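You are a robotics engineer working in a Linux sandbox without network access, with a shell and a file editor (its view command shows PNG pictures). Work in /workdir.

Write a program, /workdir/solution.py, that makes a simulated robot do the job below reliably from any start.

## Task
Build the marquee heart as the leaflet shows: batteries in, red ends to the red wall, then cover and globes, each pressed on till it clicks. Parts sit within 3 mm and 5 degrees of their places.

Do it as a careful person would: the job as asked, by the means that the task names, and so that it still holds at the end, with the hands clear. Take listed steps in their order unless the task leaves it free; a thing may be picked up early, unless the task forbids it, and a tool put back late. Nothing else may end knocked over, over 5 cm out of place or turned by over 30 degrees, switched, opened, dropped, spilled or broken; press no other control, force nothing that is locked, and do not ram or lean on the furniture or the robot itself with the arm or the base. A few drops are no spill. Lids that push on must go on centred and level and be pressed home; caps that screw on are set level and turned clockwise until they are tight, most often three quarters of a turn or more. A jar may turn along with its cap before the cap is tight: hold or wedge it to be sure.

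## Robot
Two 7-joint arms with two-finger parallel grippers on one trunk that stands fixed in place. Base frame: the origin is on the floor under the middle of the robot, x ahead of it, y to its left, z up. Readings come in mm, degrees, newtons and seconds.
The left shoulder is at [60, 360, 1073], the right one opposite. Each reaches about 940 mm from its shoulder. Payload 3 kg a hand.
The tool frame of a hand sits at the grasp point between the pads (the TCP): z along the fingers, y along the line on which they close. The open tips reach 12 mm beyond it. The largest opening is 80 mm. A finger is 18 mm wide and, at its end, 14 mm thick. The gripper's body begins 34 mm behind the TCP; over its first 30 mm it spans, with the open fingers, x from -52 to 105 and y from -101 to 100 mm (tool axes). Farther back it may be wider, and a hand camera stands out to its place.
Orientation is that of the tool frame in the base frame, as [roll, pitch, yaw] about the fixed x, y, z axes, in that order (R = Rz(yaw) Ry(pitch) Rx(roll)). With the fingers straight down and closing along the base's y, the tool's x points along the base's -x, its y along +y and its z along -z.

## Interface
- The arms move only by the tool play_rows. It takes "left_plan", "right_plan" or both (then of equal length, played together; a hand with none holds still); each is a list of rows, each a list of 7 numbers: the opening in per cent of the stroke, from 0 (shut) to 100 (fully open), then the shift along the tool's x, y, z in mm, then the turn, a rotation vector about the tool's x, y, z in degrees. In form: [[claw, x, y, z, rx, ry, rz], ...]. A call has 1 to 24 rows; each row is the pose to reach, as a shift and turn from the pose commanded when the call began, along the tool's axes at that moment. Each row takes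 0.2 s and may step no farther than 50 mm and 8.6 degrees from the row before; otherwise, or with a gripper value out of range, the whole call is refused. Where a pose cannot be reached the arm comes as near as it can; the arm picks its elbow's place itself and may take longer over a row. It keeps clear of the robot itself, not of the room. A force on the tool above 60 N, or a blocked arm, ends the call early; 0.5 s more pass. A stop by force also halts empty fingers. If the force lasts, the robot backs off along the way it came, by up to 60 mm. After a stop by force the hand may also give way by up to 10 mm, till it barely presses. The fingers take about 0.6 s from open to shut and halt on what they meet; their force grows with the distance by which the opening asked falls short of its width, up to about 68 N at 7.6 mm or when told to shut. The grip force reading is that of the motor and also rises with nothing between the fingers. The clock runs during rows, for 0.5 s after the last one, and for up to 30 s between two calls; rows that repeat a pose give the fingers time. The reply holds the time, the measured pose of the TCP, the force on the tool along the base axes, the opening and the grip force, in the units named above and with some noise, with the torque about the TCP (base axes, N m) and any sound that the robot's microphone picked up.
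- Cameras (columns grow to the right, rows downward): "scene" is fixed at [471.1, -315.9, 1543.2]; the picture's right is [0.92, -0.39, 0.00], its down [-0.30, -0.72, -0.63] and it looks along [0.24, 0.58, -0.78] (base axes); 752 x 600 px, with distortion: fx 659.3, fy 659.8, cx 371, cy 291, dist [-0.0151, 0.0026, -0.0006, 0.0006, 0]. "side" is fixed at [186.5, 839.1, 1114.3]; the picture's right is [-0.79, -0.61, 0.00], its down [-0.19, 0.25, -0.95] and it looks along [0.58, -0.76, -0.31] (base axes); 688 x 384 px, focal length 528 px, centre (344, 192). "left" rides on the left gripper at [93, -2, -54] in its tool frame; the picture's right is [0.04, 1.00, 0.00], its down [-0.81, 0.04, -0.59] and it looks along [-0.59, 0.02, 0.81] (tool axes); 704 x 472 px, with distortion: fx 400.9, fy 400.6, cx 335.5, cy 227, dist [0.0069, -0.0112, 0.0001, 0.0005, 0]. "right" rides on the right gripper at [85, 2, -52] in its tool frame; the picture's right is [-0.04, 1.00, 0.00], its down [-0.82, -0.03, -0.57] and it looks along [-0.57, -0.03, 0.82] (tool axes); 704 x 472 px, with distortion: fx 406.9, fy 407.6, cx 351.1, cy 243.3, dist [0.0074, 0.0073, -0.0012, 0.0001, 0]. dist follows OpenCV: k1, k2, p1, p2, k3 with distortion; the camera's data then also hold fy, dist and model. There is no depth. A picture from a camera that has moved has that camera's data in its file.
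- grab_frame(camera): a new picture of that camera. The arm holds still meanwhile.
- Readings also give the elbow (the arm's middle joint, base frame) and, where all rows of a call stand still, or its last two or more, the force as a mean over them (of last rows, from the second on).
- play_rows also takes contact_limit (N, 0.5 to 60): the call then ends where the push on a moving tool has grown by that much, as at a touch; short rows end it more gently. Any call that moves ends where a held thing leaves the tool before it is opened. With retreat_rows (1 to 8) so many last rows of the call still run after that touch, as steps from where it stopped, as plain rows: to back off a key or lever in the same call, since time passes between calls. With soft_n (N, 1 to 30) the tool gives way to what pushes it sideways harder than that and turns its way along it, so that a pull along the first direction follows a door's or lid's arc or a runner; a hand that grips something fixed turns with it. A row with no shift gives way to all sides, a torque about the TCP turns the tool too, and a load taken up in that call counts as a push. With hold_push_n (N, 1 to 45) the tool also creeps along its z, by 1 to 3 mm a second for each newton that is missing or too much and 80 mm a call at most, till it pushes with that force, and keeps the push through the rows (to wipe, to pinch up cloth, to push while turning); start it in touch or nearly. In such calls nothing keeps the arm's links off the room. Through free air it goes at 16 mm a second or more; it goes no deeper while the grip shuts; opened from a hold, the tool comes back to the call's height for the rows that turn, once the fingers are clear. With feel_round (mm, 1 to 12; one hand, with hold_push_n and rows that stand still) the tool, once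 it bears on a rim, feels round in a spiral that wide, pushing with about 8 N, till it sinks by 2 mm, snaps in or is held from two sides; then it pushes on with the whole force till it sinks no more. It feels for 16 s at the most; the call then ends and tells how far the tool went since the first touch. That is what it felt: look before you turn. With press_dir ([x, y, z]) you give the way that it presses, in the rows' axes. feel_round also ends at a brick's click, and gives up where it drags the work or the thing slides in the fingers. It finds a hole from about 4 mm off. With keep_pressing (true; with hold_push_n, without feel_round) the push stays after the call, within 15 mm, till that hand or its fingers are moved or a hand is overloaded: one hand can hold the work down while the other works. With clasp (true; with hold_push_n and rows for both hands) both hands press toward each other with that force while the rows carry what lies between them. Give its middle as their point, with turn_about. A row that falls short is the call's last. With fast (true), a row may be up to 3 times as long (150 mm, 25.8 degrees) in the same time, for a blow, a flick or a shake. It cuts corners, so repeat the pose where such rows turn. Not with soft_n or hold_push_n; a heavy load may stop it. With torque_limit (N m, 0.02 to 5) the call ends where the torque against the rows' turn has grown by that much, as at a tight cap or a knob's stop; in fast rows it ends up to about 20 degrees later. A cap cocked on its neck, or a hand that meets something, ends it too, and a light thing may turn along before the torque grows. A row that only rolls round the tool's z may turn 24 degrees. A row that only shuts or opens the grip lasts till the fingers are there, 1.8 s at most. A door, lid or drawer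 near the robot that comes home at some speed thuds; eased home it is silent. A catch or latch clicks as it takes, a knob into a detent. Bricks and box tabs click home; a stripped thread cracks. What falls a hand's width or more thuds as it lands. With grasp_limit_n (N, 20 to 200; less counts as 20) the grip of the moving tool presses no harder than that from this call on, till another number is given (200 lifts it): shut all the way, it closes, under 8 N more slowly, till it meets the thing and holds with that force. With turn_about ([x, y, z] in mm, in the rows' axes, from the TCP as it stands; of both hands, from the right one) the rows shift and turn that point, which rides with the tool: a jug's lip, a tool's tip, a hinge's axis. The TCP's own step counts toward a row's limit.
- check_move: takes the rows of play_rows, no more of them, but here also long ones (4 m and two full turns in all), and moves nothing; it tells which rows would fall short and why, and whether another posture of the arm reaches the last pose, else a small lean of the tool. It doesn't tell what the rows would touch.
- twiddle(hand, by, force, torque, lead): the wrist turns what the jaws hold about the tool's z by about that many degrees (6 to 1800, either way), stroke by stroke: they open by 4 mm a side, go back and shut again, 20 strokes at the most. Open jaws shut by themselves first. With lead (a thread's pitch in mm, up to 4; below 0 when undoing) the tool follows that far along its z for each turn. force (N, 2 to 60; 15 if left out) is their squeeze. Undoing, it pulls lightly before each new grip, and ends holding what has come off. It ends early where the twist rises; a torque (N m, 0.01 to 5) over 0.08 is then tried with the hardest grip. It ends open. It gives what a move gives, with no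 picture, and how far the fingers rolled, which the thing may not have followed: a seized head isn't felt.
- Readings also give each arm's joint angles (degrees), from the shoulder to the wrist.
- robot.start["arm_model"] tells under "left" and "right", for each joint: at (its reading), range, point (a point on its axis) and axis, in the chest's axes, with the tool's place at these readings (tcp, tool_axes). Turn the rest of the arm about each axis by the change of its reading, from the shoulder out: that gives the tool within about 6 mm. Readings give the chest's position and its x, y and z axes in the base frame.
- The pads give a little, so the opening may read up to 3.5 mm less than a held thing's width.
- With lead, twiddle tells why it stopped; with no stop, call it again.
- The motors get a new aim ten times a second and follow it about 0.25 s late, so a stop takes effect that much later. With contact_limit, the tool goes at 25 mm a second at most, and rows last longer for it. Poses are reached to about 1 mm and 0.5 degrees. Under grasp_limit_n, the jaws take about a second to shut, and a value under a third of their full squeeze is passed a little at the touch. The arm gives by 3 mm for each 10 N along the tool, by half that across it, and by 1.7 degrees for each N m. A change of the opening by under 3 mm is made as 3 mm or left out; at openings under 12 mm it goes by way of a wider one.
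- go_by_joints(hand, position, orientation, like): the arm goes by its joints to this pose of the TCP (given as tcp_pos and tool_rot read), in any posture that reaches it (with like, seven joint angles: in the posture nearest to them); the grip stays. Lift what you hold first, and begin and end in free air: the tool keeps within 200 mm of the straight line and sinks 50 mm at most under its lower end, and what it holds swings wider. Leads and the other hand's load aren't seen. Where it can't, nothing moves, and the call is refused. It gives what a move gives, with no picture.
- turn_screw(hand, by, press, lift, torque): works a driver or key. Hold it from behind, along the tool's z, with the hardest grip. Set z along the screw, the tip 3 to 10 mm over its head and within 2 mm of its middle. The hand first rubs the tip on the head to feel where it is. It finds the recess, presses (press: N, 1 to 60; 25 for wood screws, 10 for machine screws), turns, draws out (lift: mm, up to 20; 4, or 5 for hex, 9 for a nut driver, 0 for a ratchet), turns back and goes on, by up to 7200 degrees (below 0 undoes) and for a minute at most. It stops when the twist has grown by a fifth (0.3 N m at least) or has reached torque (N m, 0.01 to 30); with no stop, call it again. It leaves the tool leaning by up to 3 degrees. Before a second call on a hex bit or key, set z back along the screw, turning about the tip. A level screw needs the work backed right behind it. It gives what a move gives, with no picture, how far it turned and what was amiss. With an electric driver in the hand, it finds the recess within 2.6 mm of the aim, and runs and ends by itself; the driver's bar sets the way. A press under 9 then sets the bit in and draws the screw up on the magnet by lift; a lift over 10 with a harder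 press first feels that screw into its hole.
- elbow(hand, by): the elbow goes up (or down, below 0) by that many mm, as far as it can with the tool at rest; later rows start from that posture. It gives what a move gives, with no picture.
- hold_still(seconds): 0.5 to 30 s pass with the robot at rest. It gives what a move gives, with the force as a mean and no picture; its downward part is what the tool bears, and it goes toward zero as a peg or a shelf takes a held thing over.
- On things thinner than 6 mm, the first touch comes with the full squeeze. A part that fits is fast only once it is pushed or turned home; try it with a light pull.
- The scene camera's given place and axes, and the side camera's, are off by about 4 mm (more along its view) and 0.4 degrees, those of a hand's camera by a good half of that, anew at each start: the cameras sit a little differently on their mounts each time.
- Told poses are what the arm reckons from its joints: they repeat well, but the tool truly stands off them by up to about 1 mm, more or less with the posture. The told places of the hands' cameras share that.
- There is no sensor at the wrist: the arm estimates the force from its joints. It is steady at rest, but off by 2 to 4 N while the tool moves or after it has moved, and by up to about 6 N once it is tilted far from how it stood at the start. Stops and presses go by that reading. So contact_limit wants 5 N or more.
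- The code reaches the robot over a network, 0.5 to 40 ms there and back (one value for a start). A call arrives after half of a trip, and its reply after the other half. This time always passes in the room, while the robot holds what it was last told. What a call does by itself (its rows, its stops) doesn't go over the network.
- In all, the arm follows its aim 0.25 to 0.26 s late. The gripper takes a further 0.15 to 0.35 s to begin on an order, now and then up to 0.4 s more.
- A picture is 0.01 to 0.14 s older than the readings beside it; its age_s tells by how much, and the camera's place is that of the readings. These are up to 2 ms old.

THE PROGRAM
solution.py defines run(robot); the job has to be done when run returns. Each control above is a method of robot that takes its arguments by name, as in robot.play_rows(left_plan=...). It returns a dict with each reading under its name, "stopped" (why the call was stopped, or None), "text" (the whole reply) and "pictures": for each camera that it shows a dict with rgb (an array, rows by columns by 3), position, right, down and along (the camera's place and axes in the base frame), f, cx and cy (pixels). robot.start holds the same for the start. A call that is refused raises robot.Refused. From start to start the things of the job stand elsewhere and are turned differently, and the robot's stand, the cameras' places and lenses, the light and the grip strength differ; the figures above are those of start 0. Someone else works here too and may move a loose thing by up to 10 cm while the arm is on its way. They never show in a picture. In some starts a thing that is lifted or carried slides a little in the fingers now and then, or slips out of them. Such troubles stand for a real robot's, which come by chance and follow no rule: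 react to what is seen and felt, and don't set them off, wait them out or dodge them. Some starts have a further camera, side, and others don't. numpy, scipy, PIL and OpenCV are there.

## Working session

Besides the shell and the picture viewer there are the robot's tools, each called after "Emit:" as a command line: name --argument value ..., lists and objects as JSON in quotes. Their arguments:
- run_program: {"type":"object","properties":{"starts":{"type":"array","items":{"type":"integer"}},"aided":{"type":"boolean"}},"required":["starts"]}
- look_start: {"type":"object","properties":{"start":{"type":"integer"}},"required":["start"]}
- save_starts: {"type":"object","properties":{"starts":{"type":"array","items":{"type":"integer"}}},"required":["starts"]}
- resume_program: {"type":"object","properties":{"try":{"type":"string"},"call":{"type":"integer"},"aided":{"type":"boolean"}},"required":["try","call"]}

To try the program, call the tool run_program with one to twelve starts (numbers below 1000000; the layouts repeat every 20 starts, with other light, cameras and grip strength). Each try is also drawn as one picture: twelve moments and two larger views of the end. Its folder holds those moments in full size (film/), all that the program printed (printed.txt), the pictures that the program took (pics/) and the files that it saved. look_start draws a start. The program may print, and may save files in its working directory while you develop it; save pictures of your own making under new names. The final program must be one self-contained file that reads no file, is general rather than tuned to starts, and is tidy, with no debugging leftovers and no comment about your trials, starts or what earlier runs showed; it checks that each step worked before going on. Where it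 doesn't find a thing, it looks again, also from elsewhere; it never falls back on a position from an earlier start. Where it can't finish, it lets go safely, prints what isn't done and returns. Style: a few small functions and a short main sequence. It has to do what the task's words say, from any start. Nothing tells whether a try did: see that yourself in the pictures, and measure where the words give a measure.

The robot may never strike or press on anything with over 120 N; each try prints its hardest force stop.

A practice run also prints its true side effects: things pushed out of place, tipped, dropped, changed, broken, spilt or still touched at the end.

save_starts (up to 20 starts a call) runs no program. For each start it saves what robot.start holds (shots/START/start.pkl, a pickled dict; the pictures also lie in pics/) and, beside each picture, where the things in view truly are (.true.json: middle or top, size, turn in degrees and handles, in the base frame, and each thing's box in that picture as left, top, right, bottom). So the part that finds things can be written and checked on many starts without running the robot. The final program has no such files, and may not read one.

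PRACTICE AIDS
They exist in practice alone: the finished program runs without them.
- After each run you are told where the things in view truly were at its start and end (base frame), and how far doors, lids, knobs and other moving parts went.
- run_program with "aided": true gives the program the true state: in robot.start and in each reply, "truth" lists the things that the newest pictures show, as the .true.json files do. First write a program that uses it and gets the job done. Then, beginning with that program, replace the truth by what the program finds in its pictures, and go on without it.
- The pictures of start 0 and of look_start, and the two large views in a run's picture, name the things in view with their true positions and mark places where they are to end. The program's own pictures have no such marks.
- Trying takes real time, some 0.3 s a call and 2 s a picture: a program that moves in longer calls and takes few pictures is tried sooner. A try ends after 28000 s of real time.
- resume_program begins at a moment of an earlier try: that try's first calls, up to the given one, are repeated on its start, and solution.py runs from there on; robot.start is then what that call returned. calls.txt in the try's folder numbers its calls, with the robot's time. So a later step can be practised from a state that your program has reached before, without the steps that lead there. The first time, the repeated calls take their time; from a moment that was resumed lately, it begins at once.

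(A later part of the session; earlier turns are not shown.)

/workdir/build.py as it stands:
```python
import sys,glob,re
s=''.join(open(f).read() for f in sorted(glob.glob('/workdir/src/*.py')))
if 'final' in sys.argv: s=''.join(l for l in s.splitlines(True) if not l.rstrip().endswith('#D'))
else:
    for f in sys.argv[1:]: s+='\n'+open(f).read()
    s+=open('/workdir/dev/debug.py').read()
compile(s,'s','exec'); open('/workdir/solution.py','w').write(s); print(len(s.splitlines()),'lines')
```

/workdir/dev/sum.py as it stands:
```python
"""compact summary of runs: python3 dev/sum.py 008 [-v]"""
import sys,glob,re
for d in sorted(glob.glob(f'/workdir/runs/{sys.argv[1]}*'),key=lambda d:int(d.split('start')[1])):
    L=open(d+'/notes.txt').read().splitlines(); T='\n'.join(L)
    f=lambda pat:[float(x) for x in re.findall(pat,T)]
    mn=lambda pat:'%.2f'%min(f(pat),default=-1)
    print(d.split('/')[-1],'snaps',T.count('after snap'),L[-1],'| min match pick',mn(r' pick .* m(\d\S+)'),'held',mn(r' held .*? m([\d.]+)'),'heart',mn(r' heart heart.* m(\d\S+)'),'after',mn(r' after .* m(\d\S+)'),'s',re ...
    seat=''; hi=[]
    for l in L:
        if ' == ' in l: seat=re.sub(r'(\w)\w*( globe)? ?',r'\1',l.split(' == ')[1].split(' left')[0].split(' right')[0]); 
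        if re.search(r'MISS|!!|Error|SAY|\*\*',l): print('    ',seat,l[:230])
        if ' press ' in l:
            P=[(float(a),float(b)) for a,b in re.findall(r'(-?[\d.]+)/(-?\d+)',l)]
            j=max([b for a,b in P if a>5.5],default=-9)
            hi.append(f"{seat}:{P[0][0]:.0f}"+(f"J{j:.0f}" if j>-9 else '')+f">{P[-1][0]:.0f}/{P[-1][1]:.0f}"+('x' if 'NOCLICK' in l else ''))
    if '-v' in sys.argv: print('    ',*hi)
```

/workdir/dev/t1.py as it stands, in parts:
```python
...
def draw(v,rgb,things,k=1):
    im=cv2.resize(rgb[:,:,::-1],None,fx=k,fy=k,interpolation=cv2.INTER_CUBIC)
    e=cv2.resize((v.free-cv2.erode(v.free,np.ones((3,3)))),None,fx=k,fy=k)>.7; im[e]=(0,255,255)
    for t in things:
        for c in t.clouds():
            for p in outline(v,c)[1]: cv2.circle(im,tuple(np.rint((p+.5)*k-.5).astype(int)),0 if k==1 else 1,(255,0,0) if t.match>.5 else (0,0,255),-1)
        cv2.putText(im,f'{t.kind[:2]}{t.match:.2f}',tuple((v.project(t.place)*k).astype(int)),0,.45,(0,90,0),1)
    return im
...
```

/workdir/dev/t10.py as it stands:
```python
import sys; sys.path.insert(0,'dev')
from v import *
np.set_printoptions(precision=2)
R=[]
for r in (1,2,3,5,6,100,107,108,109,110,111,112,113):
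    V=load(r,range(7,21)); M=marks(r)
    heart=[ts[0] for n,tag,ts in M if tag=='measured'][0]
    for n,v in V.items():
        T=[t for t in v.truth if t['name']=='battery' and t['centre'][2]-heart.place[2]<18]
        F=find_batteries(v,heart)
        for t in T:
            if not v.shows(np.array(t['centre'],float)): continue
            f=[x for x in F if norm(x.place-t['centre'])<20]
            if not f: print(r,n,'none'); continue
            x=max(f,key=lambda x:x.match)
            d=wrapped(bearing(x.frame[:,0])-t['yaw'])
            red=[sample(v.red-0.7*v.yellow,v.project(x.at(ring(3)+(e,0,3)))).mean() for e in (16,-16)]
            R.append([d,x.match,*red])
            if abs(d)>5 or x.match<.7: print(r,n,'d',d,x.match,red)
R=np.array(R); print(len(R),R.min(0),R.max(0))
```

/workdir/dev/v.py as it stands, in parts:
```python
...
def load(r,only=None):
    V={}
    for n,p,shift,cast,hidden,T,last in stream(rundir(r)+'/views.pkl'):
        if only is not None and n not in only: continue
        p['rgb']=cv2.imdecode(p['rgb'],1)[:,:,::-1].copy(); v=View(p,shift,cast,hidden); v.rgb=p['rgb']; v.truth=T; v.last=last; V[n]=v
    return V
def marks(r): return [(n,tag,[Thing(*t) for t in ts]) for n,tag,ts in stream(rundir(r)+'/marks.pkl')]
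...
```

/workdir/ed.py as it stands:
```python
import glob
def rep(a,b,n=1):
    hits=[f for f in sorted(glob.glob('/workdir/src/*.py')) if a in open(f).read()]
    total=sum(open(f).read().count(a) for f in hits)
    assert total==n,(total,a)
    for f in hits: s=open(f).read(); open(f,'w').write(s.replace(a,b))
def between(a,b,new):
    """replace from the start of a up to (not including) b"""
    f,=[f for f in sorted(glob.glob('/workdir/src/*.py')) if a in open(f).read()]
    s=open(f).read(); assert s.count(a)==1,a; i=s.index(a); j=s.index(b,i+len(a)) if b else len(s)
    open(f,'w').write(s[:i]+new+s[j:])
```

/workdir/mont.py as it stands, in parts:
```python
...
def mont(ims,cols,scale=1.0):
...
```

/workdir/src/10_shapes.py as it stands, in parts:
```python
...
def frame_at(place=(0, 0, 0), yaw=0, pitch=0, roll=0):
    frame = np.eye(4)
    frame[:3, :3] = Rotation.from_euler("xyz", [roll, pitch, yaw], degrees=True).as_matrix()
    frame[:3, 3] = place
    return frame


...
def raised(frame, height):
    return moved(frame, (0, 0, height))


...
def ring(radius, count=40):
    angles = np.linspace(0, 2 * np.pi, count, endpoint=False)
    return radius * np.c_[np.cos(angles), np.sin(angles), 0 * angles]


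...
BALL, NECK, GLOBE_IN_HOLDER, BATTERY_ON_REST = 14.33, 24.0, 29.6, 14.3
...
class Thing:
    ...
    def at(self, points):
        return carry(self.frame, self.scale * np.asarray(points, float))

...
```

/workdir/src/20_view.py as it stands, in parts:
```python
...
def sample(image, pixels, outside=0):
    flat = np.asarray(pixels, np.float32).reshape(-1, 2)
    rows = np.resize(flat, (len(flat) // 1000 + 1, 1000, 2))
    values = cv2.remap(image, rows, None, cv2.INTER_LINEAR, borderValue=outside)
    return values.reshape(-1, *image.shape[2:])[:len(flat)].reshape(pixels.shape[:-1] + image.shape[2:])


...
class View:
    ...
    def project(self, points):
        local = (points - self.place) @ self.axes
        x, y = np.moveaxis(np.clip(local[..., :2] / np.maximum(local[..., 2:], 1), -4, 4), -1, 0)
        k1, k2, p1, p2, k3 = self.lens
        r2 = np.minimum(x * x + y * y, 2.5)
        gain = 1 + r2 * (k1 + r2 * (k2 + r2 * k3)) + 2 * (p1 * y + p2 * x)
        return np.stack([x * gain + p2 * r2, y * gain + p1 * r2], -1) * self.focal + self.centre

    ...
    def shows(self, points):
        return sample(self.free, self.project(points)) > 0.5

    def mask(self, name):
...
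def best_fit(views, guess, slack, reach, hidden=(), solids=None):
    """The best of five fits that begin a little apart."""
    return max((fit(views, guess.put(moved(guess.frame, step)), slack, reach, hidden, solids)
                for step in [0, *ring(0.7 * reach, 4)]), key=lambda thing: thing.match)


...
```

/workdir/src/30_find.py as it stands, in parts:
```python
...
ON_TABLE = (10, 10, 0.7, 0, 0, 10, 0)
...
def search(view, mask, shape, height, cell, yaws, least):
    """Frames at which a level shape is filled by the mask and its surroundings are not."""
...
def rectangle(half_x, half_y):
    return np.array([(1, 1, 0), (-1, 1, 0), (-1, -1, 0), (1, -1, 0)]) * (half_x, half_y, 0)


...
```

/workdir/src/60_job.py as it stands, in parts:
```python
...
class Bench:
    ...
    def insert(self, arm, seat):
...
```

View /workdir/tmp/a.png

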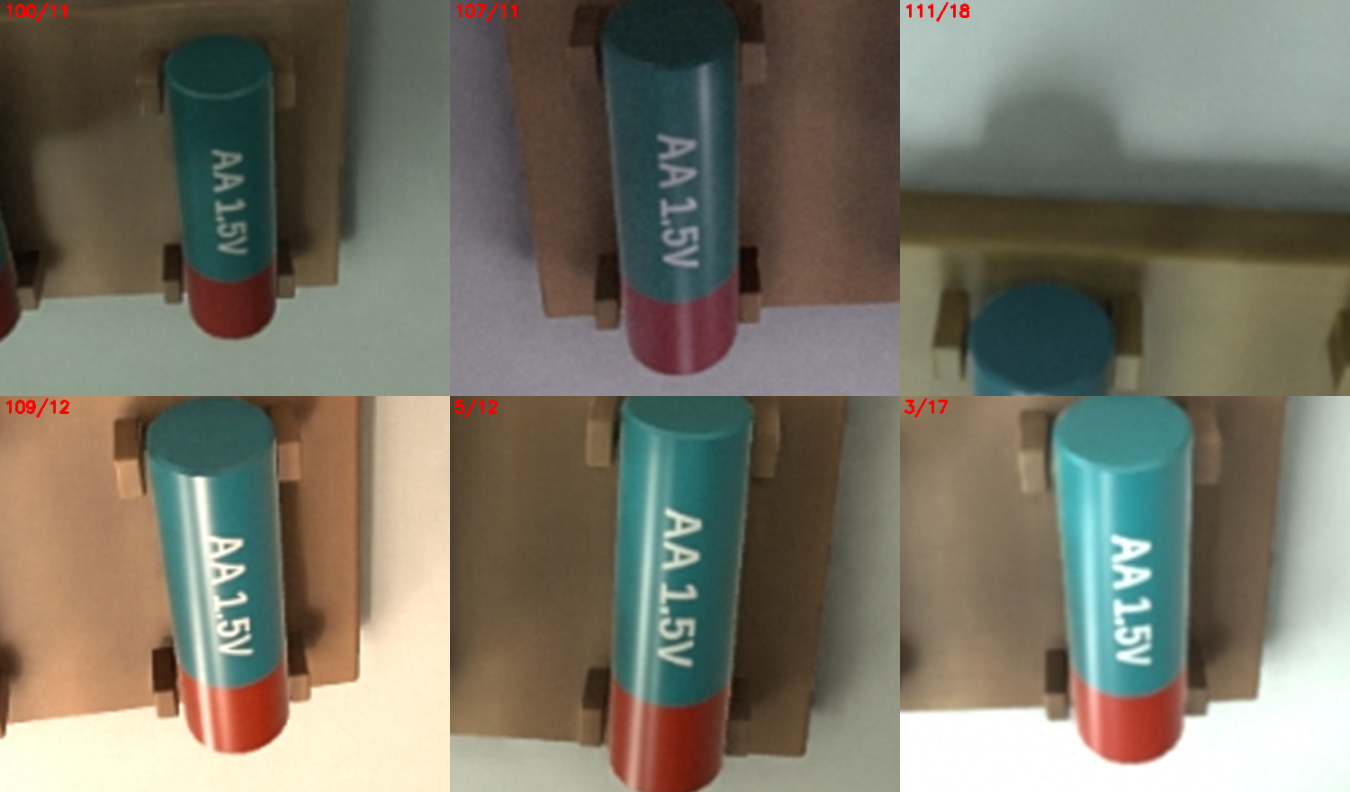

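```bash
cd /workdir && cat > tmp/e1.py <<'EOF'
import sys; sys.path.insert(0,'/workdir')
from ed import *
between('def find_batteries(view, heart):','def find_covers','''def red_end_shows(view, battery):
    red, teal = (sample(view.red, view.project(battery.at(ring(2.5) + (x, 0, 6)))).mean() for x in (17, -17))
    return red > 0.1 and teal < -0.1


def find_batteries(view, heart):
    height = heart.at((0, 0, BATTERY_ON_REST))[2] + 4
    frames = [raised(frame, -4) @ frame_at(yaw=yaw) @ frame_at((7, 0, 0)) for yaw in (0, 180)
              for frame in search(view, view.mask("teal"), rectangle(16, 6.5), height, 1.5, range(0, 180, 10), 0.3)]
    found = [best_fit([view], Thing("battery", frame, heart.scale), ON_TABLE, 4) for frame in frames]
    return [battery for battery in found if red_end_shows(view, battery)]


''')
EOF
python3 tmp/e1.py; sed -i 's/red=\[sample(v.red-0.7\*v.yellow,v.project(x.at(ring(3)+(e,0,3)))).mean() for e in (16,-16)\]/red=[sample(v.red,v.project(x.at(ring(2.5)+(e,0,6)))).mean() for e in (17,-17)]/' dev/t10.py; python3 dev/t10.py
```

```text
3 15 none
108 9 d -179.98202348721549 0.6739130434782609 [np.float32(0.12895267), np.float32(-0.4089121)]
111 9 none
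111 18 none
111 18 none
113 10 none
113 10 none
132 [-179.98    0.67    0.13   -0.84] [ 1.22  1.    1.48 -0.18]
```

```bash
cd /workdir && cat > dev/t11.py <<'EOF'
import sys; sys.path.insert(0,'dev')
from v import *
ims=[]
for r,n in ((3,15),(108,9),(111,9),(111,18),(113,10),(111,11)):
    v=load(r,[n])[n]; heart=[ts[0] for m,tag,ts in marks(r) if tag=='measured'][0]
    height = heart.at((0, 0, BATTERY_ON_REST))[2] + 4
    frames = [raised(frame, -4) @ frame_at(yaw=yaw) @ frame_at((7, 0, 0)) for yaw in (0, 180)
              for frame in search(v, v.mask("teal"), rectangle(16, 6.5), height, 1.5, range(0, 180, 10), 0.3)]
    found = [best_fit([v], Thing("battery", frame, heart.scale), ON_TABLE, 4) for frame in frames]
    print(r,n,[(round(x.match,2),[round(float(sample(v.red,v.project(x.at(ring(2.5)+(e,0,6)))).mean()),2) for e in (17,-17)]) for x in found])
    ims.append(draw(v,v.rgb,found))
cv2.imwrite('/workdir/tmp/a.png',mont(ims,3,.7))
EOF
python3 dev/t11.py
```

```text
3 15 [(np.float64(0.78), [0.0, 0.05]), (np.float64(0.82), [0.74, 0.0])]
108 9 [(np.float64(0.95), [0.93, -0.58]), (np.float64(0.77), [-0.24, -0.39]), (np.float64(0.73), [0.07, -0.43]), (np.float64(0.67), [0.13, -0.41])]
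111 9 []
111 18 [(np.float64(0.69), [-0.45, -0.17]), (np.float64(0.71), [-0.51, -0.14]), (np.float64(0.68), [-0.22, -0.52]), (np.float64(0.71), [-0.17, -0.5])]
113 10 [(np.float64(0.93), [0.0, -0.46]), (np.float64(0.93), [0.0, -0.46]), (np.float64(0.75), [-0.11, -0.29]), (np.float64(0.78), [-0.13, -0.32])]
111 11 [(np.float64(0.7), [-0.17, -0.22]), (np.float64(0.61), [-0.22, -0.25]), (np.float64(0.92), [0.59, -0.48]), (np.float64(0.86), [0.54, -0.44])]
```

View /workdir/tmp/a.png

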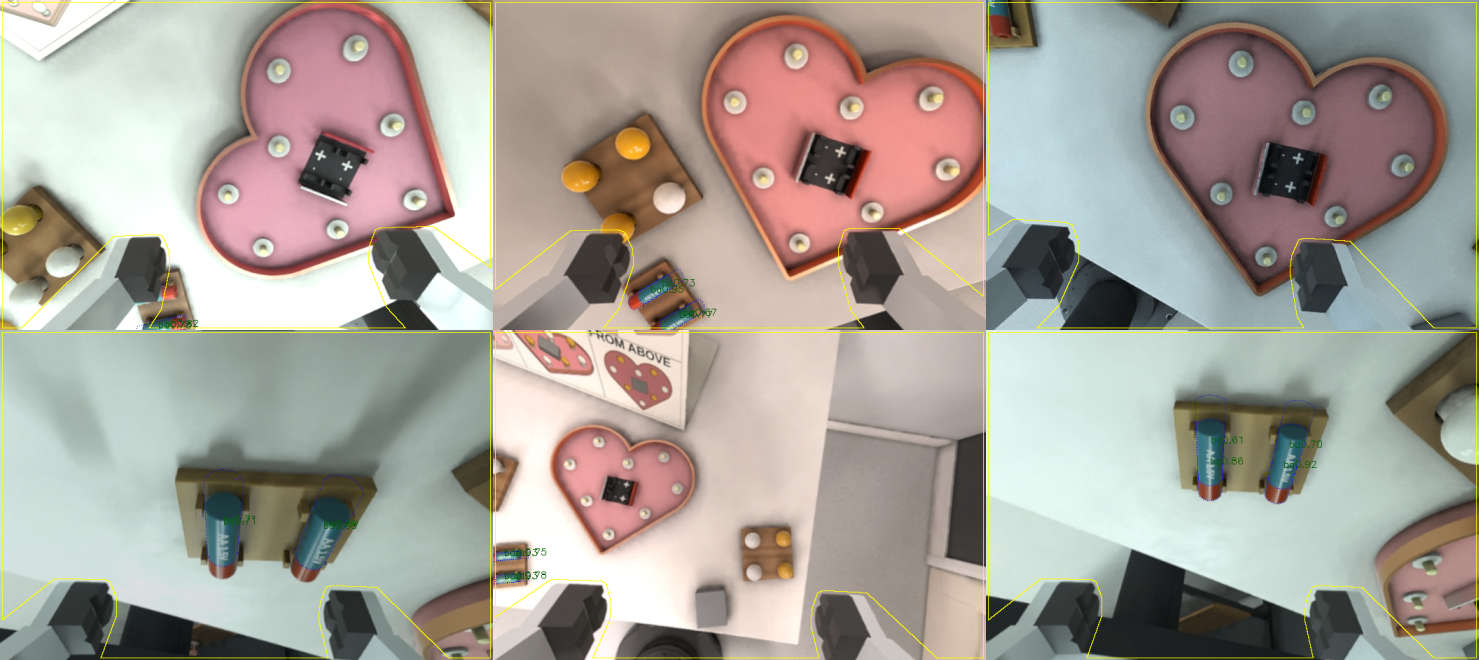

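```bash
cd /workdir && cat > tmp/e1.py <<'EOF'
import sys; sys.path.insert(0,'/workdir')
from ed import *
rep('    return red > 0.1 and teal < -0.1\n','    return red > 0.25 and teal < -0.1 and view.shows(battery.at([(-20, 0, 0), (20, 0, 0)])).all()\n')
rep('@ frame_at((7, 0, 0)) for yaw in (0, 180)\n','@ frame_at((along, 0, 0)) for yaw in (0, 180) for along in (6, 14)\n')
EOF
python3 tmp/e1.py; time python3 dev/t10.py; python3 build.py
```

```text
1 8 none
3 15 none
107 8 none
108 9 none
111 9 none
113 10 none
113 10 none
131 [-1.63  0.74  0.44 -0.83] [ 1.29  1.    1.48 -0.18]
934 lines
real	1m29.485s
user	1m29.319s
sys	0m0.535s
```

Emit:
run_program --starts '[114,115,116,117,118,128,131,133]'

```text
start 114: the program ran to its end; ended at 449 s after 381 calls; force stops 0; side effects: none; picture: runs/010_start114/film.png
truly, at the start (base frame, mm): battery middle [586.0, 243.0, 754.0], turned -89.0 degrees; battery middle [625.0, 244.0, 754.0], turned -89.0 degrees; battery cover middle [613.0, -159.0, 750.0], turned 8.0 degrees; white globe middle [724.0, 239.0, 764.0], turned -148.0 degrees; white globe middle [699.0, -213.0, 764.0], turned -20.0 degrees; white globe middle [799.0, 208.0, 764.0], turned 159.0 degrees; white globe middle [756.0, -210.0, 764.0], turned -86.0 degrees; gold globe middle [746.0, 186.0, 764.0], turned 121.0 degrees; gold globe middle [702.0, -270.0, 764.0], turned 123.0 degrees; gold globe middle [760.0, -267.0, 764.0], turned -86.0 degrees; gold globe middle [778.0, 261.0, 764.0], turned -96.0 degrees; pink mailer front wall middle [593.0, 705.0, 741.0], turned to 0.0 degrees (shut 90.0, open 0.0); pink mailer left front ear middle [555.0, 815.0, 741.0], turned to -0.0 degrees (shut 90.0, open 0.0); pink mailer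 right front ear middle [634.0, 596.0, 741.0], turned to -0.0 degrees (shut 90.0, open 0.0); pink mailer middle [680.0, 737.0, 741.0], turned -70.0 degrees; pink mailer left outer wall middle [636.0, 856.0, 741.0], turned to -0.0 degrees (shut 90.0, open 0.0)
truly, at the end (base frame, mm): battery middle [704.0, -4.0, 761.0], turned -56.0 degrees; battery middle [726.0, 11.0, 761.0], turned -55.0 degrees; battery cover middle [715.0, 3.0, 762.0], turned -54.0 degrees; white globe middle [649.0, -44.0, 773.0], turned -171.0 degrees; white globe middle [796.0, -62.0, 773.0], turned -15.0 degrees; white globe middle [680.0, 101.0, 773.0], turned 135.0 degrees; white globe middle [759.0, 35.0, 773.0], turned -65.0 degrees; gold globe middle [816.0, 0.0, 773.0], turned 96.0 degrees; gold globe middle [746.0, 100.0, 773.0], turned 143.0 degrees; gold globe middle [722.0, -58.0, 773.0], turned -37.0 degrees; gold globe middle [659.0, 29.0, 773.0], turned -105.0 degrees; pink mailer right front ear middle [634.0, 596.0, 741.0], turned to -0.0 degrees (shut 90.0, open 0.0); pink mailer front wall middle [593.0, 705.0, 741.0], turned to 0.0 degrees (shut 90.0, open 0.0); sugar tin middle [699.0, 444.0, 749.0], turned -137.0 degrees; pink mailer right outer wall middle [724.0, 617.0, 741.0], turned to -0.0 degrees (shut 90.0, open 0.0); pink mailer right wall top middle [736.0, 583.0, 741.0], turned to 0.0 degrees (shut 90.0, open 0.0)
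truly, parts that move: pink mailer front wall turns from 90 (shut) to 0 (open) degrees: 0 at the start, 0 to 0 on the way, 0 at the end; pink mailer left front ear turns from 90 (shut) to 0 (open) degrees: -0 at the start, -0 to -0 on the way, -0 at the end; pink mailer right front ear turns from 90 (shut) to 0 (open) degrees: -0 at the start, -0 to -0 on the way, -0 at the end; pink mailer left outer wall turns from 90 (shut) to 0 (open) degrees: -0 at the start, -0 to -0 on the way, -0 at the end; pink mailer right inner wall turns from 90 (shut) to 0 (open) degrees: 0 at the start, 0 to 0 on the way, 0 at the end; pink mailer right outer wall turns from 90 (shut) to 0 (open) degrees: -0 at the start, -0 to -0 on the way, -0 at the end; pink mailer right wall top turns from 90 (shut) to 0 (open) degrees: 0 at the start, 0 to 0 on the way, 0 at the end

start 115: the program ran to its end; ended at 506 s after 460 calls; force stops 0; side effects: none; picture: runs/010_start115/film.png
truly, at the start (base frame, mm): battery middle [646.0, 302.0, 764.0], turned -115.0 degrees; battery middle [684.0, 284.0, 764.0], turned -115.0 degrees; battery cover middle [572.0, -213.0, 760.0], turned 126.0 degrees; white globe middle [782.0, 298.0, 775.0], turned -106.0 degrees; white globe middle [753.0, -192.0, 775.0], turned 42.0 degrees; white globe middle [746.0, -253.0, 775.0], turned -7.0 degrees; white globe middle [839.0, 233.0, 775.0], turned -69.0 degrees; gold globe middle [692.0, -185.0, 775.0], turned 172.0 degrees; gold globe middle [778.0, 237.0, 775.0], turned -142.0 degrees; gold globe middle [685.0, -246.0, 775.0], turned 112.0 degrees; gold globe middle [843.0, 294.0, 775.0], turned -136.0 degrees; battery rest middle [664.0, 294.0, 757.0], turned -115.0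 degrees; sugar tin middle [778.0, 442.0, 759.0], turned -63.0 degrees; globe holder middle [811.0, 266.0, 755.0], turned -94.0 degrees; globe holder middle [719.0, -219.0, 755.0], turned -97.0 degrees; marquee heart middle [718.0, 71.0, 762.0], turned -147.0 degrees
truly, at the end (base frame, mm): battery middle [709.0, 78.0, 772.0], turned -147.0 degrees; battery middle [725.0, 54.0, 772.0], turned -147.0 degrees; battery cover middle [717.0, 66.0, 773.0], turned -147.0 degrees; white globe middle [748.0, 18.0, 785.0], turned -146.0 degrees; white globe middle [668.0, 139.0, 785.0], turned 60.0 degrees; white globe middle [644.0, -18.0, 785.0], turned 9.0 degrees; white globe middle [822.0, 100.0, 785.0], turned -66.0 degrees; gold globe middle [651.0, 61.0, 785.0], turned -154.0 degrees; gold globe middle [819.0, 30.0, 785.0], turned -153.0 degrees; gold globe middle [710.0, -42.0, 785.0], turned 131.0 degrees; gold globe middle [746.0, 125.0, 785.0], turned -118.0 degrees; pink mailer front wall middle [726.0, 720.0, 750.0], turned to 0.0 degrees (shut 90.0, open 0.0); sugar tin middle [778.0, 442.0, 759.0], turned -63.0 degrees
truly, parts that move: pink mailer front wall turns from 90 (shut) to 0 (open) degrees: 0 at the start, 0 to 0 on the way, 0 at the end; pink mailer right front ear turns from 90 (shut) to 0 (open) degrees: -0 at the start, -0 to -0 on the way, -0 at the end; pink mailer right inner wall turns from 90 (shut) to 0 (open) degrees: 0 at the start, 0 to 0 on the way, 0 at the end

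start 116: the program ran to its end; ended at 539 s after 453 calls; force stops 0; side effects: none; picture: runs/010_start116/film.png
truly, at the start (base frame, mm): battery middle [616.0, 201.0, 751.0], turned 107.0 degrees; battery middle [654.0, 213.0, 751.0], turned 107.0 degrees; battery cover middle [564.0, -269.0, 747.0], turned -6.0 degrees; white globe middle [735.0, 240.0, 761.0], turned -73.0 degrees; white globe middle [746.0, 182.0, 761.0], turned 5.0 degrees; white globe middle [764.0, -269.0, 761.0], turned -126.0 degrees; white globe middle [803.0, 193.0, 761.0], turned -48.0 degrees; gold globe middle [793.0, 251.0, 761.0], turned -65.0 degrees; gold globe middle [767.0, -327.0, 761.0], turned -106.0 degrees; gold globe middle [823.0, -266.0, 761.0], turned -97.0 degrees; gold globe middle [826.0, -324.0, 761.0], turned 165.0 degrees; battery rest middle [636.0, 206.0, 744.0], turned -73.0 degrees; globe holder middle [769.0, 217.0, 742.0], turned -80.0 degrees; globe holder middle [795.0, -296.0, 742.0], turned -87.0 degrees; marquee heart middle [685.0, -55.0, 749.0], turned -51.0 degrees; sugar tin middle [669.0, 427.0, 746.0], turned -62.0 degrees
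truly, at the end (base frame, mm): battery middle [682.0, -60.0, 758.0], turned -50.0 degrees; battery middle [703.0, -42.0, 759.0], turned -50.0 degrees; battery cover middle [692.0, -51.0, 759.0], turned -50.0 degrees; white globe middle [649.0, 46.0, 771.0], turned -77.0 degrees; white globe middle [628.0, -104.0, 771.0], turned -14.0 degrees; white globe middle [779.0, -111.0, 771.0], turned -102.0 degrees; white globe middle [734.0, -16.0, 771.0], turned -23.0 degrees; gold globe middle [703.0, -113.0, 771.0], turned -100.0 degrees; gold globe middle [633.0, -29.0, 771.0], turned -81.0 degrees; gold globe middle [795.0, -46.0, 771.0], turned -87.0 degrees; gold globe middle [715.0, 50.0, 771.0], turned -170.0 degrees; sugar tin middle [669.0, 427.0, 746.0], turned -62.0 degrees; pink mailer front wall middle [577.0, 750.0, 738.0], turned to 0.0 degrees (shut 90.0, open 0.0); pink mailer right lid wing middle [769.0, 525.0, 738.0], turned to 0.0 degrees (shut 90.0, open 0.0)
truly, parts that move: pink mailer right inner wall turns from 90 (shut) to 0 (open) degrees: 0 at the start, 0 to 0 on the way, 0 at the end; pink mailer right back ear turns from 90 (shut) to 0 (open) degrees: 0 at the start, 0 to 0 on the way, 0 at the end; pink mailer right lid wing turns from 90 (shut) to 0 (open) degrees: 0 at the start, 0 to 0 on the way, 0 at the end; pink mailer right wall top turns from 90 (shut) to 0 (open) degrees: 0 at the start, 0 to 0 on the way, 0 at the end; pink mailer right outer wall turns from 90 (shut) to 0 (open) degrees: -0 at the start, -0 to -0 on the way, -0 at the end; pink mailer right front ear turns from 90 (shut) to 0 (open) degrees: -0 at the start, -0 to -0 on the way, -0 at the end; pink mailer front wall turns from 90 (shut) to 0 (open) degrees: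 0 at the start, 0 to 0 on the way, 0 at the end

start 117: the program ran to its end; ended at 538 s after 456 calls; force stops 1, the hardest at 60 N; side effects: none; picture: runs/010_start117/film.png
truly, at the start (base frame, mm): battery middle [545.0, -314.0, 753.0], turned 87.0 degrees; battery middle [586.0, -317.0, 753.0], turned 87.0 degrees; battery cover middle [685.0, 91.0, 750.0], turned 156.0 degrees; white globe middle [681.0, -423.0, 764.0], turned 20.0 degrees; white globe middle [818.0, 48.0, 764.0], turned 172.0 degrees; white globe middle [837.0, 105.0, 764.0], turned -170.0 degrees; white globe middle [631.0, -388.0, 764.0], turned 150.0 degrees; gold globe middle [779.0, 124.0, 764.0], turned 38.0 degrees; gold globe middle [666.0, -338.0, 764.0], turned 88.0 degrees; gold globe middle [716.0, -373.0, 764.0], turned 141.0 degrees; gold globe middle [760.0, 67.0, 764.0], turned -170.0 degrees; battery rest middle [566.0, -316.0, 746.0], turned -93.0 degrees; globe holder middle [674.0, -380.0, 744.0], turned -125.0 degrees
truly, at the end (base frame, mm): battery middle [805.0, -185.0, 761.0], turned -114.0 degrees; battery middle [779.0, -174.0, 761.0], turned -113.0 degrees; battery cover middle [792.0, -179.0, 762.0], turned 66.0 degrees; white globe middle [776.0, -288.0, 774.0], turned 40.0 degrees; white globe middle [862.0, -95.0, 774.0], turned 162.0 degrees; white globe middle [714.0, -144.0, 774.0], turned 167.0 degrees; white globe middle [844.0, -203.0, 774.0], turned 157.0 degrees; gold globe middle [786.0, -114.0, 774.0], turned 0.0 degrees; gold globe middle [843.0, -273.0, 774.0], turned 93.0 degrees; gold globe middle [739.0, -218.0, 774.0], turned 133.0 degrees; gold globe middle [896.0, -155.0, 774.0], turned 178.0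 degrees; pink mailer front wall middle [750.0, 581.0, 740.0], turned to 0.0 degrees (shut 90.0, open 0.0); globe holder middle [674.0, -380.0, 744.0], turned -125.0 degrees; pink mailer left front ear middle [718.0, 692.0, 740.0], turned to -0.0 degrees (shut 90.0, open 0.0)
truly, parts that move: pink mailer right front ear turns from 90 (shut) to 0 (open) degrees: -0 at the start, -0 to -0 on the way, -0 at the end; pink mailer front wall turns from 90 (shut) to 0 (open) degrees: 0 at the start, 0 to 0 on the way, 0 at the end; pink mailer left front ear turns from 90 (shut) to 0 (open) degrees: -0 at the start, -0 to -0 on the way, -0 at the end; pink mailer right inner wall turns from 90 (shut) to 0 (open) degrees: 0 at the start, 0 to 0 on the way, 0 at the end; pink mailer right wall top turns from 90 (shut) to 0 (open) degrees: 0 at the start, 0 to 0 on the way, 0 at the end

start 118: the program ran to its end; ended at 509 s after 446 calls; force stops 1, the hardest at 60 N; side effects: none; picture: runs/010_start118/film.png
truly, at the start (base frame, mm): battery middle [638.0, 45.0, 756.0], turned 93.0 degrees; battery middle [679.0, 47.0, 756.0], turned 93.0 degrees; battery cover middle [544.0, -409.0, 753.0], turned 162.0 degrees; white globe middle [684.0, -416.0, 767.0], turned 154.0 degrees; white globe middle [716.0, -495.0, 767.0], turned 151.0 degrees; white globe middle [843.0, 32.0, 767.0], turned -38.0 degrees; white globe middle [740.0, -440.0, 767.0], turned 80.0 degrees; gold globe middle [783.0, 37.0, 767.0], turned 37.0 degrees; gold globe middle [660.0, -472.0, 767.0], turned -74.0 degrees; gold globe middle [838.0, -28.0, 767.0], turned 22.0 degrees; gold globe middle [777.0, -23.0, 767.0], turned 143.0 degrees; battery rest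 middle [659.0, 46.0, 749.0], turned -87.0 degrees; marquee heart middle [697.0, -155.0, 754.0], turned -146.0 degrees; globe holder middle [810.0, 4.0, 747.0], turned -95.0 degrees; sugar tin middle [749.0, 273.0, 750.0], turned -151.0 degrees
truly, at the end (base frame, mm): battery middle [694.0, -147.0, 764.0], turned -148.0 degrees; battery middle [709.0, -171.0, 764.0], turned -147.0 degrees; battery cover middle [702.0, -159.0, 765.0], turned -147.0 degrees; white globe middle [733.0, -206.0, 777.0], turned 128.0 degrees; white globe middle [806.0, -125.0, 777.0], turned -85.0 degrees; white globe middle [654.0, -87.0, 777.0], turned -35.0 degrees; white globe middle [630.0, -242.0, 778.0], turned 174.0 degrees; gold globe middle [695.0, -265.0, 777.0], turned 10.0 degrees; gold globe middle [731.0, -100.0, 777.0], turned -24.0 degrees; gold globe middle [636.0, -163.0, 777.0], turned -19.0 degrees; gold globe middle [802.0, -194.0, 777.0], turned 146.0 degrees; globe holder middle [700.0, -456.0, 747.0], turned -113.0 degrees
truly, parts that move: pink mailer right front ear turns from 90 (shut) to 0 (open) degrees: -0 at the start, -0 to -0 on the way, -0 at the end; pink mailer right inner wall turns from 90 (shut) to 0 (open) degrees: 0 at the start, 0 to 0 on the way, 0 at the end; pink mailer right wall top turns from 90 (shut) to 0 (open) degrees: 0 at the start, 0 to 0 on the way, 0 at the end; pink mailer right outer wall turns from 90 (shut) to 0 (open) degrees: -0 at the start, -0 to -0 on the way, -0 at the end; pink mailer front wall turns from 90 (shut) to 0 (open) degrees: 0 at the start, 0 to 0 on the way, 0 at the end

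start 128: the program ran to its end; ended at 501 s after 431 calls; force stops 0; side effects: none; picture: runs/010_start128/film.png
truly, at the start (base frame, mm): 
truly, at the end (base frame, mm):

start 131: the program ran to its end; ended at 436 s after 369 calls; force stops 0; side effects: none; picture: runs/010_start131/film.png
truly, at the start (base frame, mm): battery middle [673.0, 199.0, 753.0], turned -150.0 degrees; battery middle [693.0, 165.0, 753.0], turned -150.0 degrees; battery cover middle [589.0, -349.0, 750.0], turned -137.0 degrees; white globe middle [763.0, 123.0, 764.0], turned 96.0 degrees; white globe middle [771.0, -342.0, 764.0], turned 170.0 degrees; white globe middle [821.0, 122.0, 764.0], turned 62.0 degrees; white globe middle [820.0, 64.0, 764.0], turned -13.0 degrees; gold globe middle [713.0, -336.0, 764.0], turned -169.0 degrees; gold globe middle [707.0, -394.0, 764.0], turned -59.0 degrees; gold globe middle [762.0, 65.0, 764.0], turned 139.0 degrees; gold globe middle [765.0, -400.0, 764.0], turned -176.0 degrees; battery rest middle [682.0, 182.0, 746.0], turned -150.0 degrees; globe holder middle [792.0, 94.0, 745.0], turned -91.0 degrees; marquee heart middle [675.0, -103.0, 752.0], turned -75.0 degrees; sugar tin middle [714.0, 371.0, 748.0], turned -72.0 degrees; pink mailer right inner wall middle [694.0, 443.0, 740.0], turned to 0.0 degrees (shut 90.0, open 0.0)
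truly, at the end (base frame, mm): battery middle [699.0, -93.0, 761.0], turned -75.0 degrees; battery middle [673.0, -100.0, 761.0], turned -76.0 degrees; battery cover middle [686.0, -96.0, 762.0], turned -75.0 degrees; white globe middle [606.0, -117.0, 773.0], turned -11.0 degrees; white globe middle [738.0, -188.0, 773.0], turned -175.0 degrees; white globe middle [739.0, -83.0, 773.0], turned 61.0 degrees; white globe middle [688.0, 9.0, 773.0], turned -29.0 degrees; gold globe middle [669.0, -157.0, 773.0], turned -139.0 degrees; gold globe middle [781.0, -136.0, 773.0], turned -45.0 degrees; gold globe middle [750.0, -16.0, 773.0], turned 55.0 degrees; gold globe middle [643.0, -51.0, 773.0], turned -147.0 degrees; pink mailer right front ear middle [626.0, 547.0, 740.0], turned to -0.0 degrees (shut 90.0, open 0.0); pink mailer front wall middle [654.0, 660.0, 740.0], turned to 0.0 degrees (shut 90.0, open 0.0); pink mailer right outer wall middle [712.0, 514.0, 740.0], turned to -0.0 degrees (shut 90.0, open 0.0); pink mailer right wall top middle [703.0, 478.0, 740.0], turned to 0.0 degrees (shut 90.0, open 0.0); pink mailer right inner wall middle [694.0, 443.0, 740.0], turned to 0.0 degrees (shut 90.0, open 0.0)
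truly, parts that move: pink mailer right inner wall turns from 90 (shut) to 0 (open) degrees: 0 at the start, 0 to 0 on the way, 0 at the end; pink mailer right wall top turns from 90 (shut) to 0 (open) degrees: 0 at the start, 0 to 0 on the way, 0 at the end; pink mailer right front ear turns from 90 (shut) to 0 (open) degrees: -0 at the start, -0 to -0 on the way, -0 at the end; pink mailer right outer wall turns from 90 (shut) to 0 (open) degrees: -0 at the start, -0 to -0 on the way, -0 at the end; pink mailer front wall turns from 90 (shut) to 0 (open) degrees: 0 at the start, 0 to 0 on the way, 0 at the end

start 133: the program ran to its end; ended at 435 s after 369 calls; force stops 0; side effects: none; picture: runs/010_start133/film.png
truly, at the start (base frame, mm): battery middle [580.0, 169.0, 749.0], turned 98.0 degrees; battery middle [619.0, 175.0, 749.0], turned 98.0 degrees; battery cover middle [543.0, -195.0, 746.0], turned 9.0 degrees; white globe middle [614.0, -269.0, 759.0], turned 61.0 degrees; white globe middle [672.0, -262.0, 759.0], turned -10.0 degrees; white globe middle [719.0, 221.0, 759.0], turned 128.0 degrees; white globe middle [775.0, 206.0, 759.0], turned 140.0 degrees; gold globe middle [734.0, 277.0, 759.0], turned -130.0 degrees; gold globe middle [621.0, -327.0, 759.0], turned -94.0 degrees; gold globe middle [790.0, 262.0, 759.0], turned 62.0 degrees; gold globe middle [678.0, -320.0, 759.0], turned -66.0 degrees; battery rest middle [600.0, 172.0, 742.0], turned -82.0 degrees; globe holder middle [646.0, -295.0, 740.0], turned -83.0 degrees; marquee heart middle [743.0, -10.0, 747.0], turned -99.0 degrees; globe holder middle [754.0, 241.0, 740.0], turned -105.0 degrees
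truly, at the end (base frame, mm): battery middle [767.0, -10.0, 756.0], turned -98.0 degrees; battery middle [740.0, -6.0, 756.0], turned -98.0 degrees; battery cover middle [753.0, -8.0, 757.0], turned 81.0 degrees; white globe middle [807.0, -16.0, 769.0], turned 68.0 degrees; white globe middle [766.0, -112.0, 769.0], turned -5.0 degrees; white globe middle [796.0, 88.0, 769.0], turned 120.0 degrees; white globe middle [672.0, 5.0, 769.0], turned 130.0 degrees; gold globe middle [843.0, 41.0, 769.0], turned -153.0 degrees; gold globe middle [715.0, -57.0, 769.0], turned -57.0 degrees; gold globe middle [731.0, 50.0, 769.0], turned 53.0 degrees; gold globe middle [824.0, -81.0, 769.0], turned -44.0 degrees
truly, parts that move: pink mailer right inner wall turns from 90 (shut) to 0 (open) degrees: 0 at the start, 0 to 0 on the way, 0 at the end; pink mailer right wall top turns from 90 (shut) to 0 (open) degrees: 0 at the start, 0 to 0 on the way, 0 at the end; pink mailer right front ear turns from 90 (shut) to 0 (open) degrees: -0 at the start, -0 to -0 on the way, -0 at the end; pink mailer right outer wall turns from 90 (shut) to 0 (open) degrees: -0 at the start, -0 to -0 on the way, -0 at the end; pink mailer front wall turns from 90 (shut) to 0 (open) degrees: 0 at the start, 0 to 0 on the way, 0 at the end
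```

```bash
cd /workdir && python3 dev/sum.py 010 -v
```

```text
010_start114 snaps 11 c381 t449 end cpu 19.7 | min match pick 0.87 held 0.95 heart 0.92 after 0.70 s ['0.985']
     b1:6J9>0/16 b2:7J11>3/13 c:2>1/19x c:5>3/28 w1:7J-0>0/13 w2:7J1>0/16 w3:2>0/10 w4:0>-1/15 g1:1>0/20 g2:7J1>-1/14 g3:8J-0>1/15 g4:7J7>-1/2
010_start115 snaps 11 c460 t506 end cpu 19.0 | min match pick 0.90 held 0.66 heart 0.86 after 0.67 s ['1.042']
     b1:3>-0/7 b2:6J6>1/6 c:15J5>2/19x c:4>2/31 w1:7J0>0/19x w1:2>1/29 w2:8J1>1/19x w2:3>1/37 w3:8J-1>1/20x w3:2>1/28 w4:2>2/19x w4:2>0/30 g1:8J0>1/20x g1:2>0/33 g2:1>0/19 g3:7J-1>1/19x g3:2>1/28 g4:3>2/21x g4:3>1/28
010_start116 snaps 11 c453 t539 end cpu 20.8 | min match pick 0.77 held 0.90 heart 0.88 after 0.85 s ['0.999']
     b1:1>1/5 b2:5>2/11 c:2>0/20 w1:2>1/19x w1:2>-0/36 w2:2>2/20x w2:3>1/37 w3:1>1/18x w3:2>0/36 w4:1>1/19x w4:2>0/32 g1:1>1/19x g1:2>1/38 g2:2>2/21x g2:3>1/35 g3:1>1/20x g3:3>1/29 g4:1>1/20x g4:2>1/35
010_start117 snaps 11 c456 t538 end cpu 20.9 | min match pick 0.76 held 0.79 heart 0.90 after 0.67 s ['1.036']
     w2 c215 t263 !! snap stopped in row 2 (right hand): the force on the tool passed its limit at 60 N (the readings are from after the stop); the commanded pose is now the measured one
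     b1:5>1/8 b2:5>2/12 c:2>2/19x c:3>2/30 w1:7J-2>-0/19x w1:3>0/26 w2:2>1/21x w2:3>2/29 w3:11J21>11/21x w3:2>1/37 w4:1>1/21x w4:2>-1/41 g1:8J0>1/20x g1:3>1/38 g2:1>0/20x g2:3>1/27 g3:1>-1/20 g4:5>-1/21x g4:2>-0/36
010_start118 snaps 10 c446 t509 end cpu 20.9 | min match pick 0.87 held 0.80 heart 0.92 after 0.67 s ['1.029']
     w3 c252 t296 !! snap stopped in row 2 (right hand): the force on the tool passed its limit at 60 N (the readings are from after the stop); the commanded pose is now the measured one
     b1:2>0/8 b2:3>1/5 c:2>1/20x c:4>2/38 w1:7J-0>0/22x w1:3>1/36 w2:7J1>0/20x w2:2>1/52x w3:8J-0>1/21x w3:2>1/28 w4:2>2/19x w4:2>0/37 g1:8J0>0/18x g1:2>0/31 g2:7J0>-0/20x g2:2>-0/36 g3:1>0/15 g4:1>1/21x g4:2>0/39
010_start128 snaps 11 c431 t501 end cpu 19.0 | min match pick 0.89 held 0.76 heart 0.78 after 0.62 s ['1.041']
     b1:2>-0/6 b2:4>1/5 c:1>0/6 w1:3>3/18x w1:2>0/37 w2:3>3/21x w2:2>0/34 w3:2>2/18x w3:3>1/32 w4:2>2/19x w4:2>0/31 g1:1>1/20x g1:2>0/27 g2:0>0/20x g2:2>0/37 g3:1>1/20x g3:3>1/40 g4:1>1/20x g4:4>1/21
010_start131 snaps 11 c369 t436 end cpu 21.9 | min match pick 0.58 held 0.83 heart 0.88 after 0.54 s ['0.988']
     b1:4>0/7 b2:6>1/8 c:4>3/20x c:4>2/37 w1:-1>-1/-1 w2:2>0/9 w3:2>1/15 w4:6J-0>-0/20 g1:1>-0/13 g2:6J8>-2/6 g3:1>0/18 g4:0>-1/10
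010_start133 snaps 11 c369 t435 end cpu 20.8 | min match pick 0.82 held 0.89 heart 0.88 after 0.88 s ['0.975']
     b1:6>1/10 b2:5>1/7 c:2>1/16 w1:1>-0/20 w2:2>1/13 w3:3>2/16 w4:7J-1>-0/15 g1:7J-0>0/13 g2:1>-0/19 g3:6J9>-1/6 g4:7J-0>-0/19
```

```bash
cd /workdir && awk '/== white globe 2/,/== white globe 4/' runs/010_start118/notes.txt | cut -c1-230; grep -E '^c(20[89]|21[0-9]|22[0-5]|24[4-9]|25[0-4]) ' runs/010_start118/moves.txt | cut -c1-220
```

```text
c175 t207 == white globe 2 right 1.02 [[98.6 622.9] [22.6 441.2]] 24.0
c179 t217 near white[740.4 -441.3 772.7] y-0.0 m1.00 #31
c181 t218 pick white[740.0 -441.2 772.8] y-0.0 m0.99 29.3 #31 #32
c185 t224 width 27.4 29.5
c190 t231 held [-0.49 -0.18 5.5] [-0.65 -0.18 0.24] white[630.4 -242.6 825.5] y94.0 m0.96 free 0.26 0.99 27.4 #33
c190 t231 heart heart[699.4 -157.5 742.3] y-146.0 m0.95 s1.029 [-0.22 -1.04 -0.16] #33
c192 t232 held [-0.47 -0.05 6.0] [0.02 0.12 0.48] white[630.6 -243.7 798.8] y94.5 m0.94 free 0.36 0.96 27.4 #34
c192 t232 heart heart[699.5 -157.4 742.4] y-145.9 m0.96 s1.029 [0.11 0.04 0.10] #34
c193 t233 goal [628.5 -243.4 787.9]
c199 t240 press 7.1/1 3.6/1 0.7/3 0.6/12 0.5/20 NOCLICK eased -0.40 [-1.5 -0.60]
c202 t244 goal [625.1 -242.6 809.4]
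c214 t258 press 2.4/3 2.4/8 2.2/16 1.7/23 1.2/31 0.8/38 0.7/44 0.7/52 NOCLICK eased 3.2 [-0.20 -0.50]
c217 t260 heart heart[698.7 -157.9 742.9] y-146.2 m0.98 s1.029 [-0.87 -0.48 0.52] #35
c217 t260 after  white[629.0 -243.9 782.8] y-146.2 m1.00 [-0.25 -0.06 0.00] #35
c217 t260 == white globe 3 right 0.49 [[10.0 482.7] [54.1 567.3]] 24.0
c219 t262 near white[684.4 -416.2 772.4] y-0.0 m1.00 #36
c221 t263 pick white[684.6 -416.3 773.1] y-0.0 m0.99 28.9 #36 #37
c225 t269 width 27.2 29.5
c230 t273 held [-2.3 0.26 6.8] [-2.4 0.26 2.0] white[731.8 -207.4 825.0] y-26.4 m0.87 free 0.05 0.87 26.9 #38
c230 t273 heart heart[699.1 -158.4 742.4] y-146.2 m0.96 s1.029 [0.40 -0.50 -0.58] #38
c234 t276 held [-0.84 -0.00 5.6] [1.48 -0.26 -1.27] white[734.0 -208.3 800.5] y-26.6 m0.99 free -0.02 0.99 26.9 #39
c234 t276 heart heart[699.2 -158.3 742.2] y-146.2 m0.93 s1.029 [0.11 0.07 -0.14] #39
c236 t278 goal [731.6 -207.4 787.5]
c242 t286 press 7.7/-0 3.0/0 1.5/6 1.4/14 1.3/21 NOCLICK eased 0.00 [-1.9 -0.50]
c245 t289 goal [728.5 -204.7 809.2]
c252 t296 !! snap stopped in row 2 (right hand): the force on the tool passed its limit at 60 N (the readings are from after the stop); the commanded pose is now the measured one
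c253 t297 press 2.0/1 1.9/8 1.7/15 1.6/22 0.8/28 snap eased -0.90 [-1.5 0.90]
c256 t299 heart heart[700.1 -157.9 742.3] y-146.2 m0.95 s1.029 [0.93 0.49 0.10] #40
c256 t299 after snap white[733.1 -207.8 782.2] y-146.2 m1.00 [-0.50 0.05 0.00] #40
c256 t299 == white globe 4 right 1.34 [[108.7 622.4] [13.6 631.0]] 24.0
c208 t249.9 r 2 [0.00 -2.4 0.57 2.8 -0.08 -0.21 -0.03]  -> [624.5 -242.3 810.1] [-179.9 -24.1 -10.5] [1.30 0.20 17.4] 0.00 j7 -90.3  
c209 t250.8 r 2 [0.00 -2.4 0.56 3.0 -0.08 -0.21 -0.03]  -> [623.7 -242.2 809.6] [-179.8 -24.3 -10.5] [0.40 0.90 23.8] 0.00 j7 -89.3  
c210 t251.8 r 2 [0.00 -2.5 0.57 3.3 -0.08 -0.21 -0.03]  -> [622.2 -242.2 809.1] [-179.6 -24.5 -10.5] [-1.7 1.5 31.9] 0.00 j7 -88.2  
c211 t252.7 r 2 [0.00 -2.6 0.57 3.3 -0.08 -0.20 -0.03]  -> [621.9 -241.5 808.7] [-179.5 -24.7 -10.5] [0.90 2.6 38.5] 0.00 j7 -87.0  
c212 t253.6 r 2 [0.00 -2.5 0.58 3.2 -0.08 -0.20 -0.03]  -> [622.1 -241.5 808.6] [-179.7 -24.3 -10.7] [0.00 2.8 45.4] 0.00 j7 -88.7  
c213 t254.6 r 2 [0.00 -2.4 0.58 2.9 -0.08 -0.20 -0.03]  -> [622.0 -241.5 808.6] [-179.6 -24.3 -10.7] [2.9 1.6 53.2] 0.00 j7 -88.6  
c214 t257.5 r 12 [0.00 17.4 -4.3 -21.1 0.58 1.5 0.25]  -> [625.4 -242.6 810.4] [-179.6 -24.4 -10.8] [-1.20 0.90 4.1] 0.00 j7 -89.2  
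c215 t258.8 r 4 [0.00 10.3 -0.16 -22.8 0.00 0.00 0.00]  -> [625.9 -242.7 834.3] [-179.7 -24.3 -10.9] [1.5 1.8 0.60] 0.00 j7 -95.6  
c216 t260.1 r 4 [100.0 12.3 -0.14 -27.3 0.00 0.00 0.00]  -> [625.6 -242.5 863.3] [-179.6 -24.4 -10.9] [0.90 3.2 -1.40] 79.8 j7 -102.8  
c218 t262.0 r 5 [100.0 75.5 157.9 45.7 -2.1 -0.39 3.7]  -> [682.7 -413.8 852.5] [-179.8 -24.0 -14.7] [-0.30 2.5 0.70] 79.8 j7 -126.5  
c220 t263.3 r 3 [100.0 -19.1 2.0 43.2 -0.32 0.00 0.27]  -> [682.3 -416.1 806.0] [179.7 -24.2 -15.1] [-0.20 2.4 0.80] 79.8 j7 -116.9  
c222 t265.2 r 1 [46.9 0.00 0.00 0.00 0.00 0.00 0.00]  -> [682.2 -415.9 805.4] [179.6 -24.1 -15.1] [-0.30 2.3 0.90] 37.5 j7 -116.8  
c223 t266.9 r 6 [46.9 -11.0 -0.39 25.1 0.44 -0.10 -0.09] {'contact_limit': 12} -> [682.6 -415.8 778.7] [-179.8 -24.1 -15.3] [-0.40 1.30 0.30] 37.5 j7 -112.5  
c224 t267.7 r 1 [46.9 -0.42 -0.01 0.63 -0.08 -0.10 -0.27]  -> [682.7 -415.5 777.5] [179.7 -24.1 -14.5] [0.60 0.50 0.40] 37.5 j7 -112.7  
c225 t268.6 r 1 [0.00 -0.00 0.00 -0.00 0.00 0.00 0.00]  -> [682.7 -415.5 777.6] [179.7 -24.1 -14.5] [0.60 0.50 0.70] 27.2 j7 -112.7  
c244 t287.7 r 4 [43.1 12.1 0.29 -27.5 0.00 0.00 0.00]  -> [730.4 -207.7 819.4] [179.4 -23.7 -40.4] [0.20 1.40 -0.30] 33.9 j7 -85.7  
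c245 t288.8 r 1 [0.00 0.00 0.00 -0.00 0.00 0.00 0.00]  -> [730.4 -207.8 819.5] [179.4 -23.7 -40.4] [0.10 1.40 -0.20] 0.00 j7 -85.8  
c246 t289.6 r 1 [0.00 -2.5 -1.06 -2.9 0.47 0.40 0.31]  -> [728.4 -204.7 821.0] [-179.7 -24.3 -40.8] [0.70 1.5 1.10] 0.00 j7 -84.2  
c247 t291.3 r 6 [0.00 -4.8 0.03 10.8 -0.27 -0.20 -0.06] {'contact_limit': 10} -> [728.7 -204.7 809.7] [179.8 -24.1 -40.9] [0.60 1.5 2.5] 0.00 j7 -83.8  
c248 t292.2 r 2 [0.00 -2.2 1.18 3.7 -0.20 -0.16 -0.09]  -> [728.5 -204.6 809.6] [180.0 -24.3 -40.9] [0.50 1.40 9.2] 0.00 j7 -83.4  
c249 t293.1 r 2 [0.00 -2.2 1.19 3.8 -0.19 -0.16 -0.09]  -> [728.4 -204.5 809.4] [179.8 -24.2 -40.8] [1.30 0.90 15.8] 0.00 j7 -83.7  
c250 t294.1 r 2 [0.00 -2.2 1.18 3.9 -0.19 -0.16 -0.09]  -> [728.2 -204.4 809.3] [179.6 -23.9 -40.6] [1.8 0.30 22.7] 0.00 j7 -84.2  
c251 t295.0 r 2 [0.00 -2.2 1.17 3.8 -0.19 -0.16 -0.09]  -> [726.8 -203.4 808.5] [179.7 -24.0 -40.6] [-0.30 1.9 29.1] 0.00 j7 -83.8  
c252 t295.9 r 3 [0.00 -2.5 1.17 4.4 -0.19 -0.16 -0.09]  -> [727.3 -203.6 808.1] [179.7 -24.3 -40.6] [1.6 1.6 1.10] 0.30 j7 -83.5 stopped in row 2 (right hand): the force on the tool passed its limit at 60 N (the readings
c253 t296.6 r 1 [0.00 -0.00 0.00 0.00 0.00 0.00 0.00]  -> [727.2 -203.8 808.0] [179.7 -24.2 -40.6] [1.10 0.90 0.20] 0.00 j7 -83.5  
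c254 t297.9 r 4 [0.00 10.2 0.12 -22.8 0.00 0.00 0.00]  -> [727.5 -203.8 832.5] [179.7 -24.2 -40.6] [0.90 1.5 1.40] 0.00 j7 -85.4  
```

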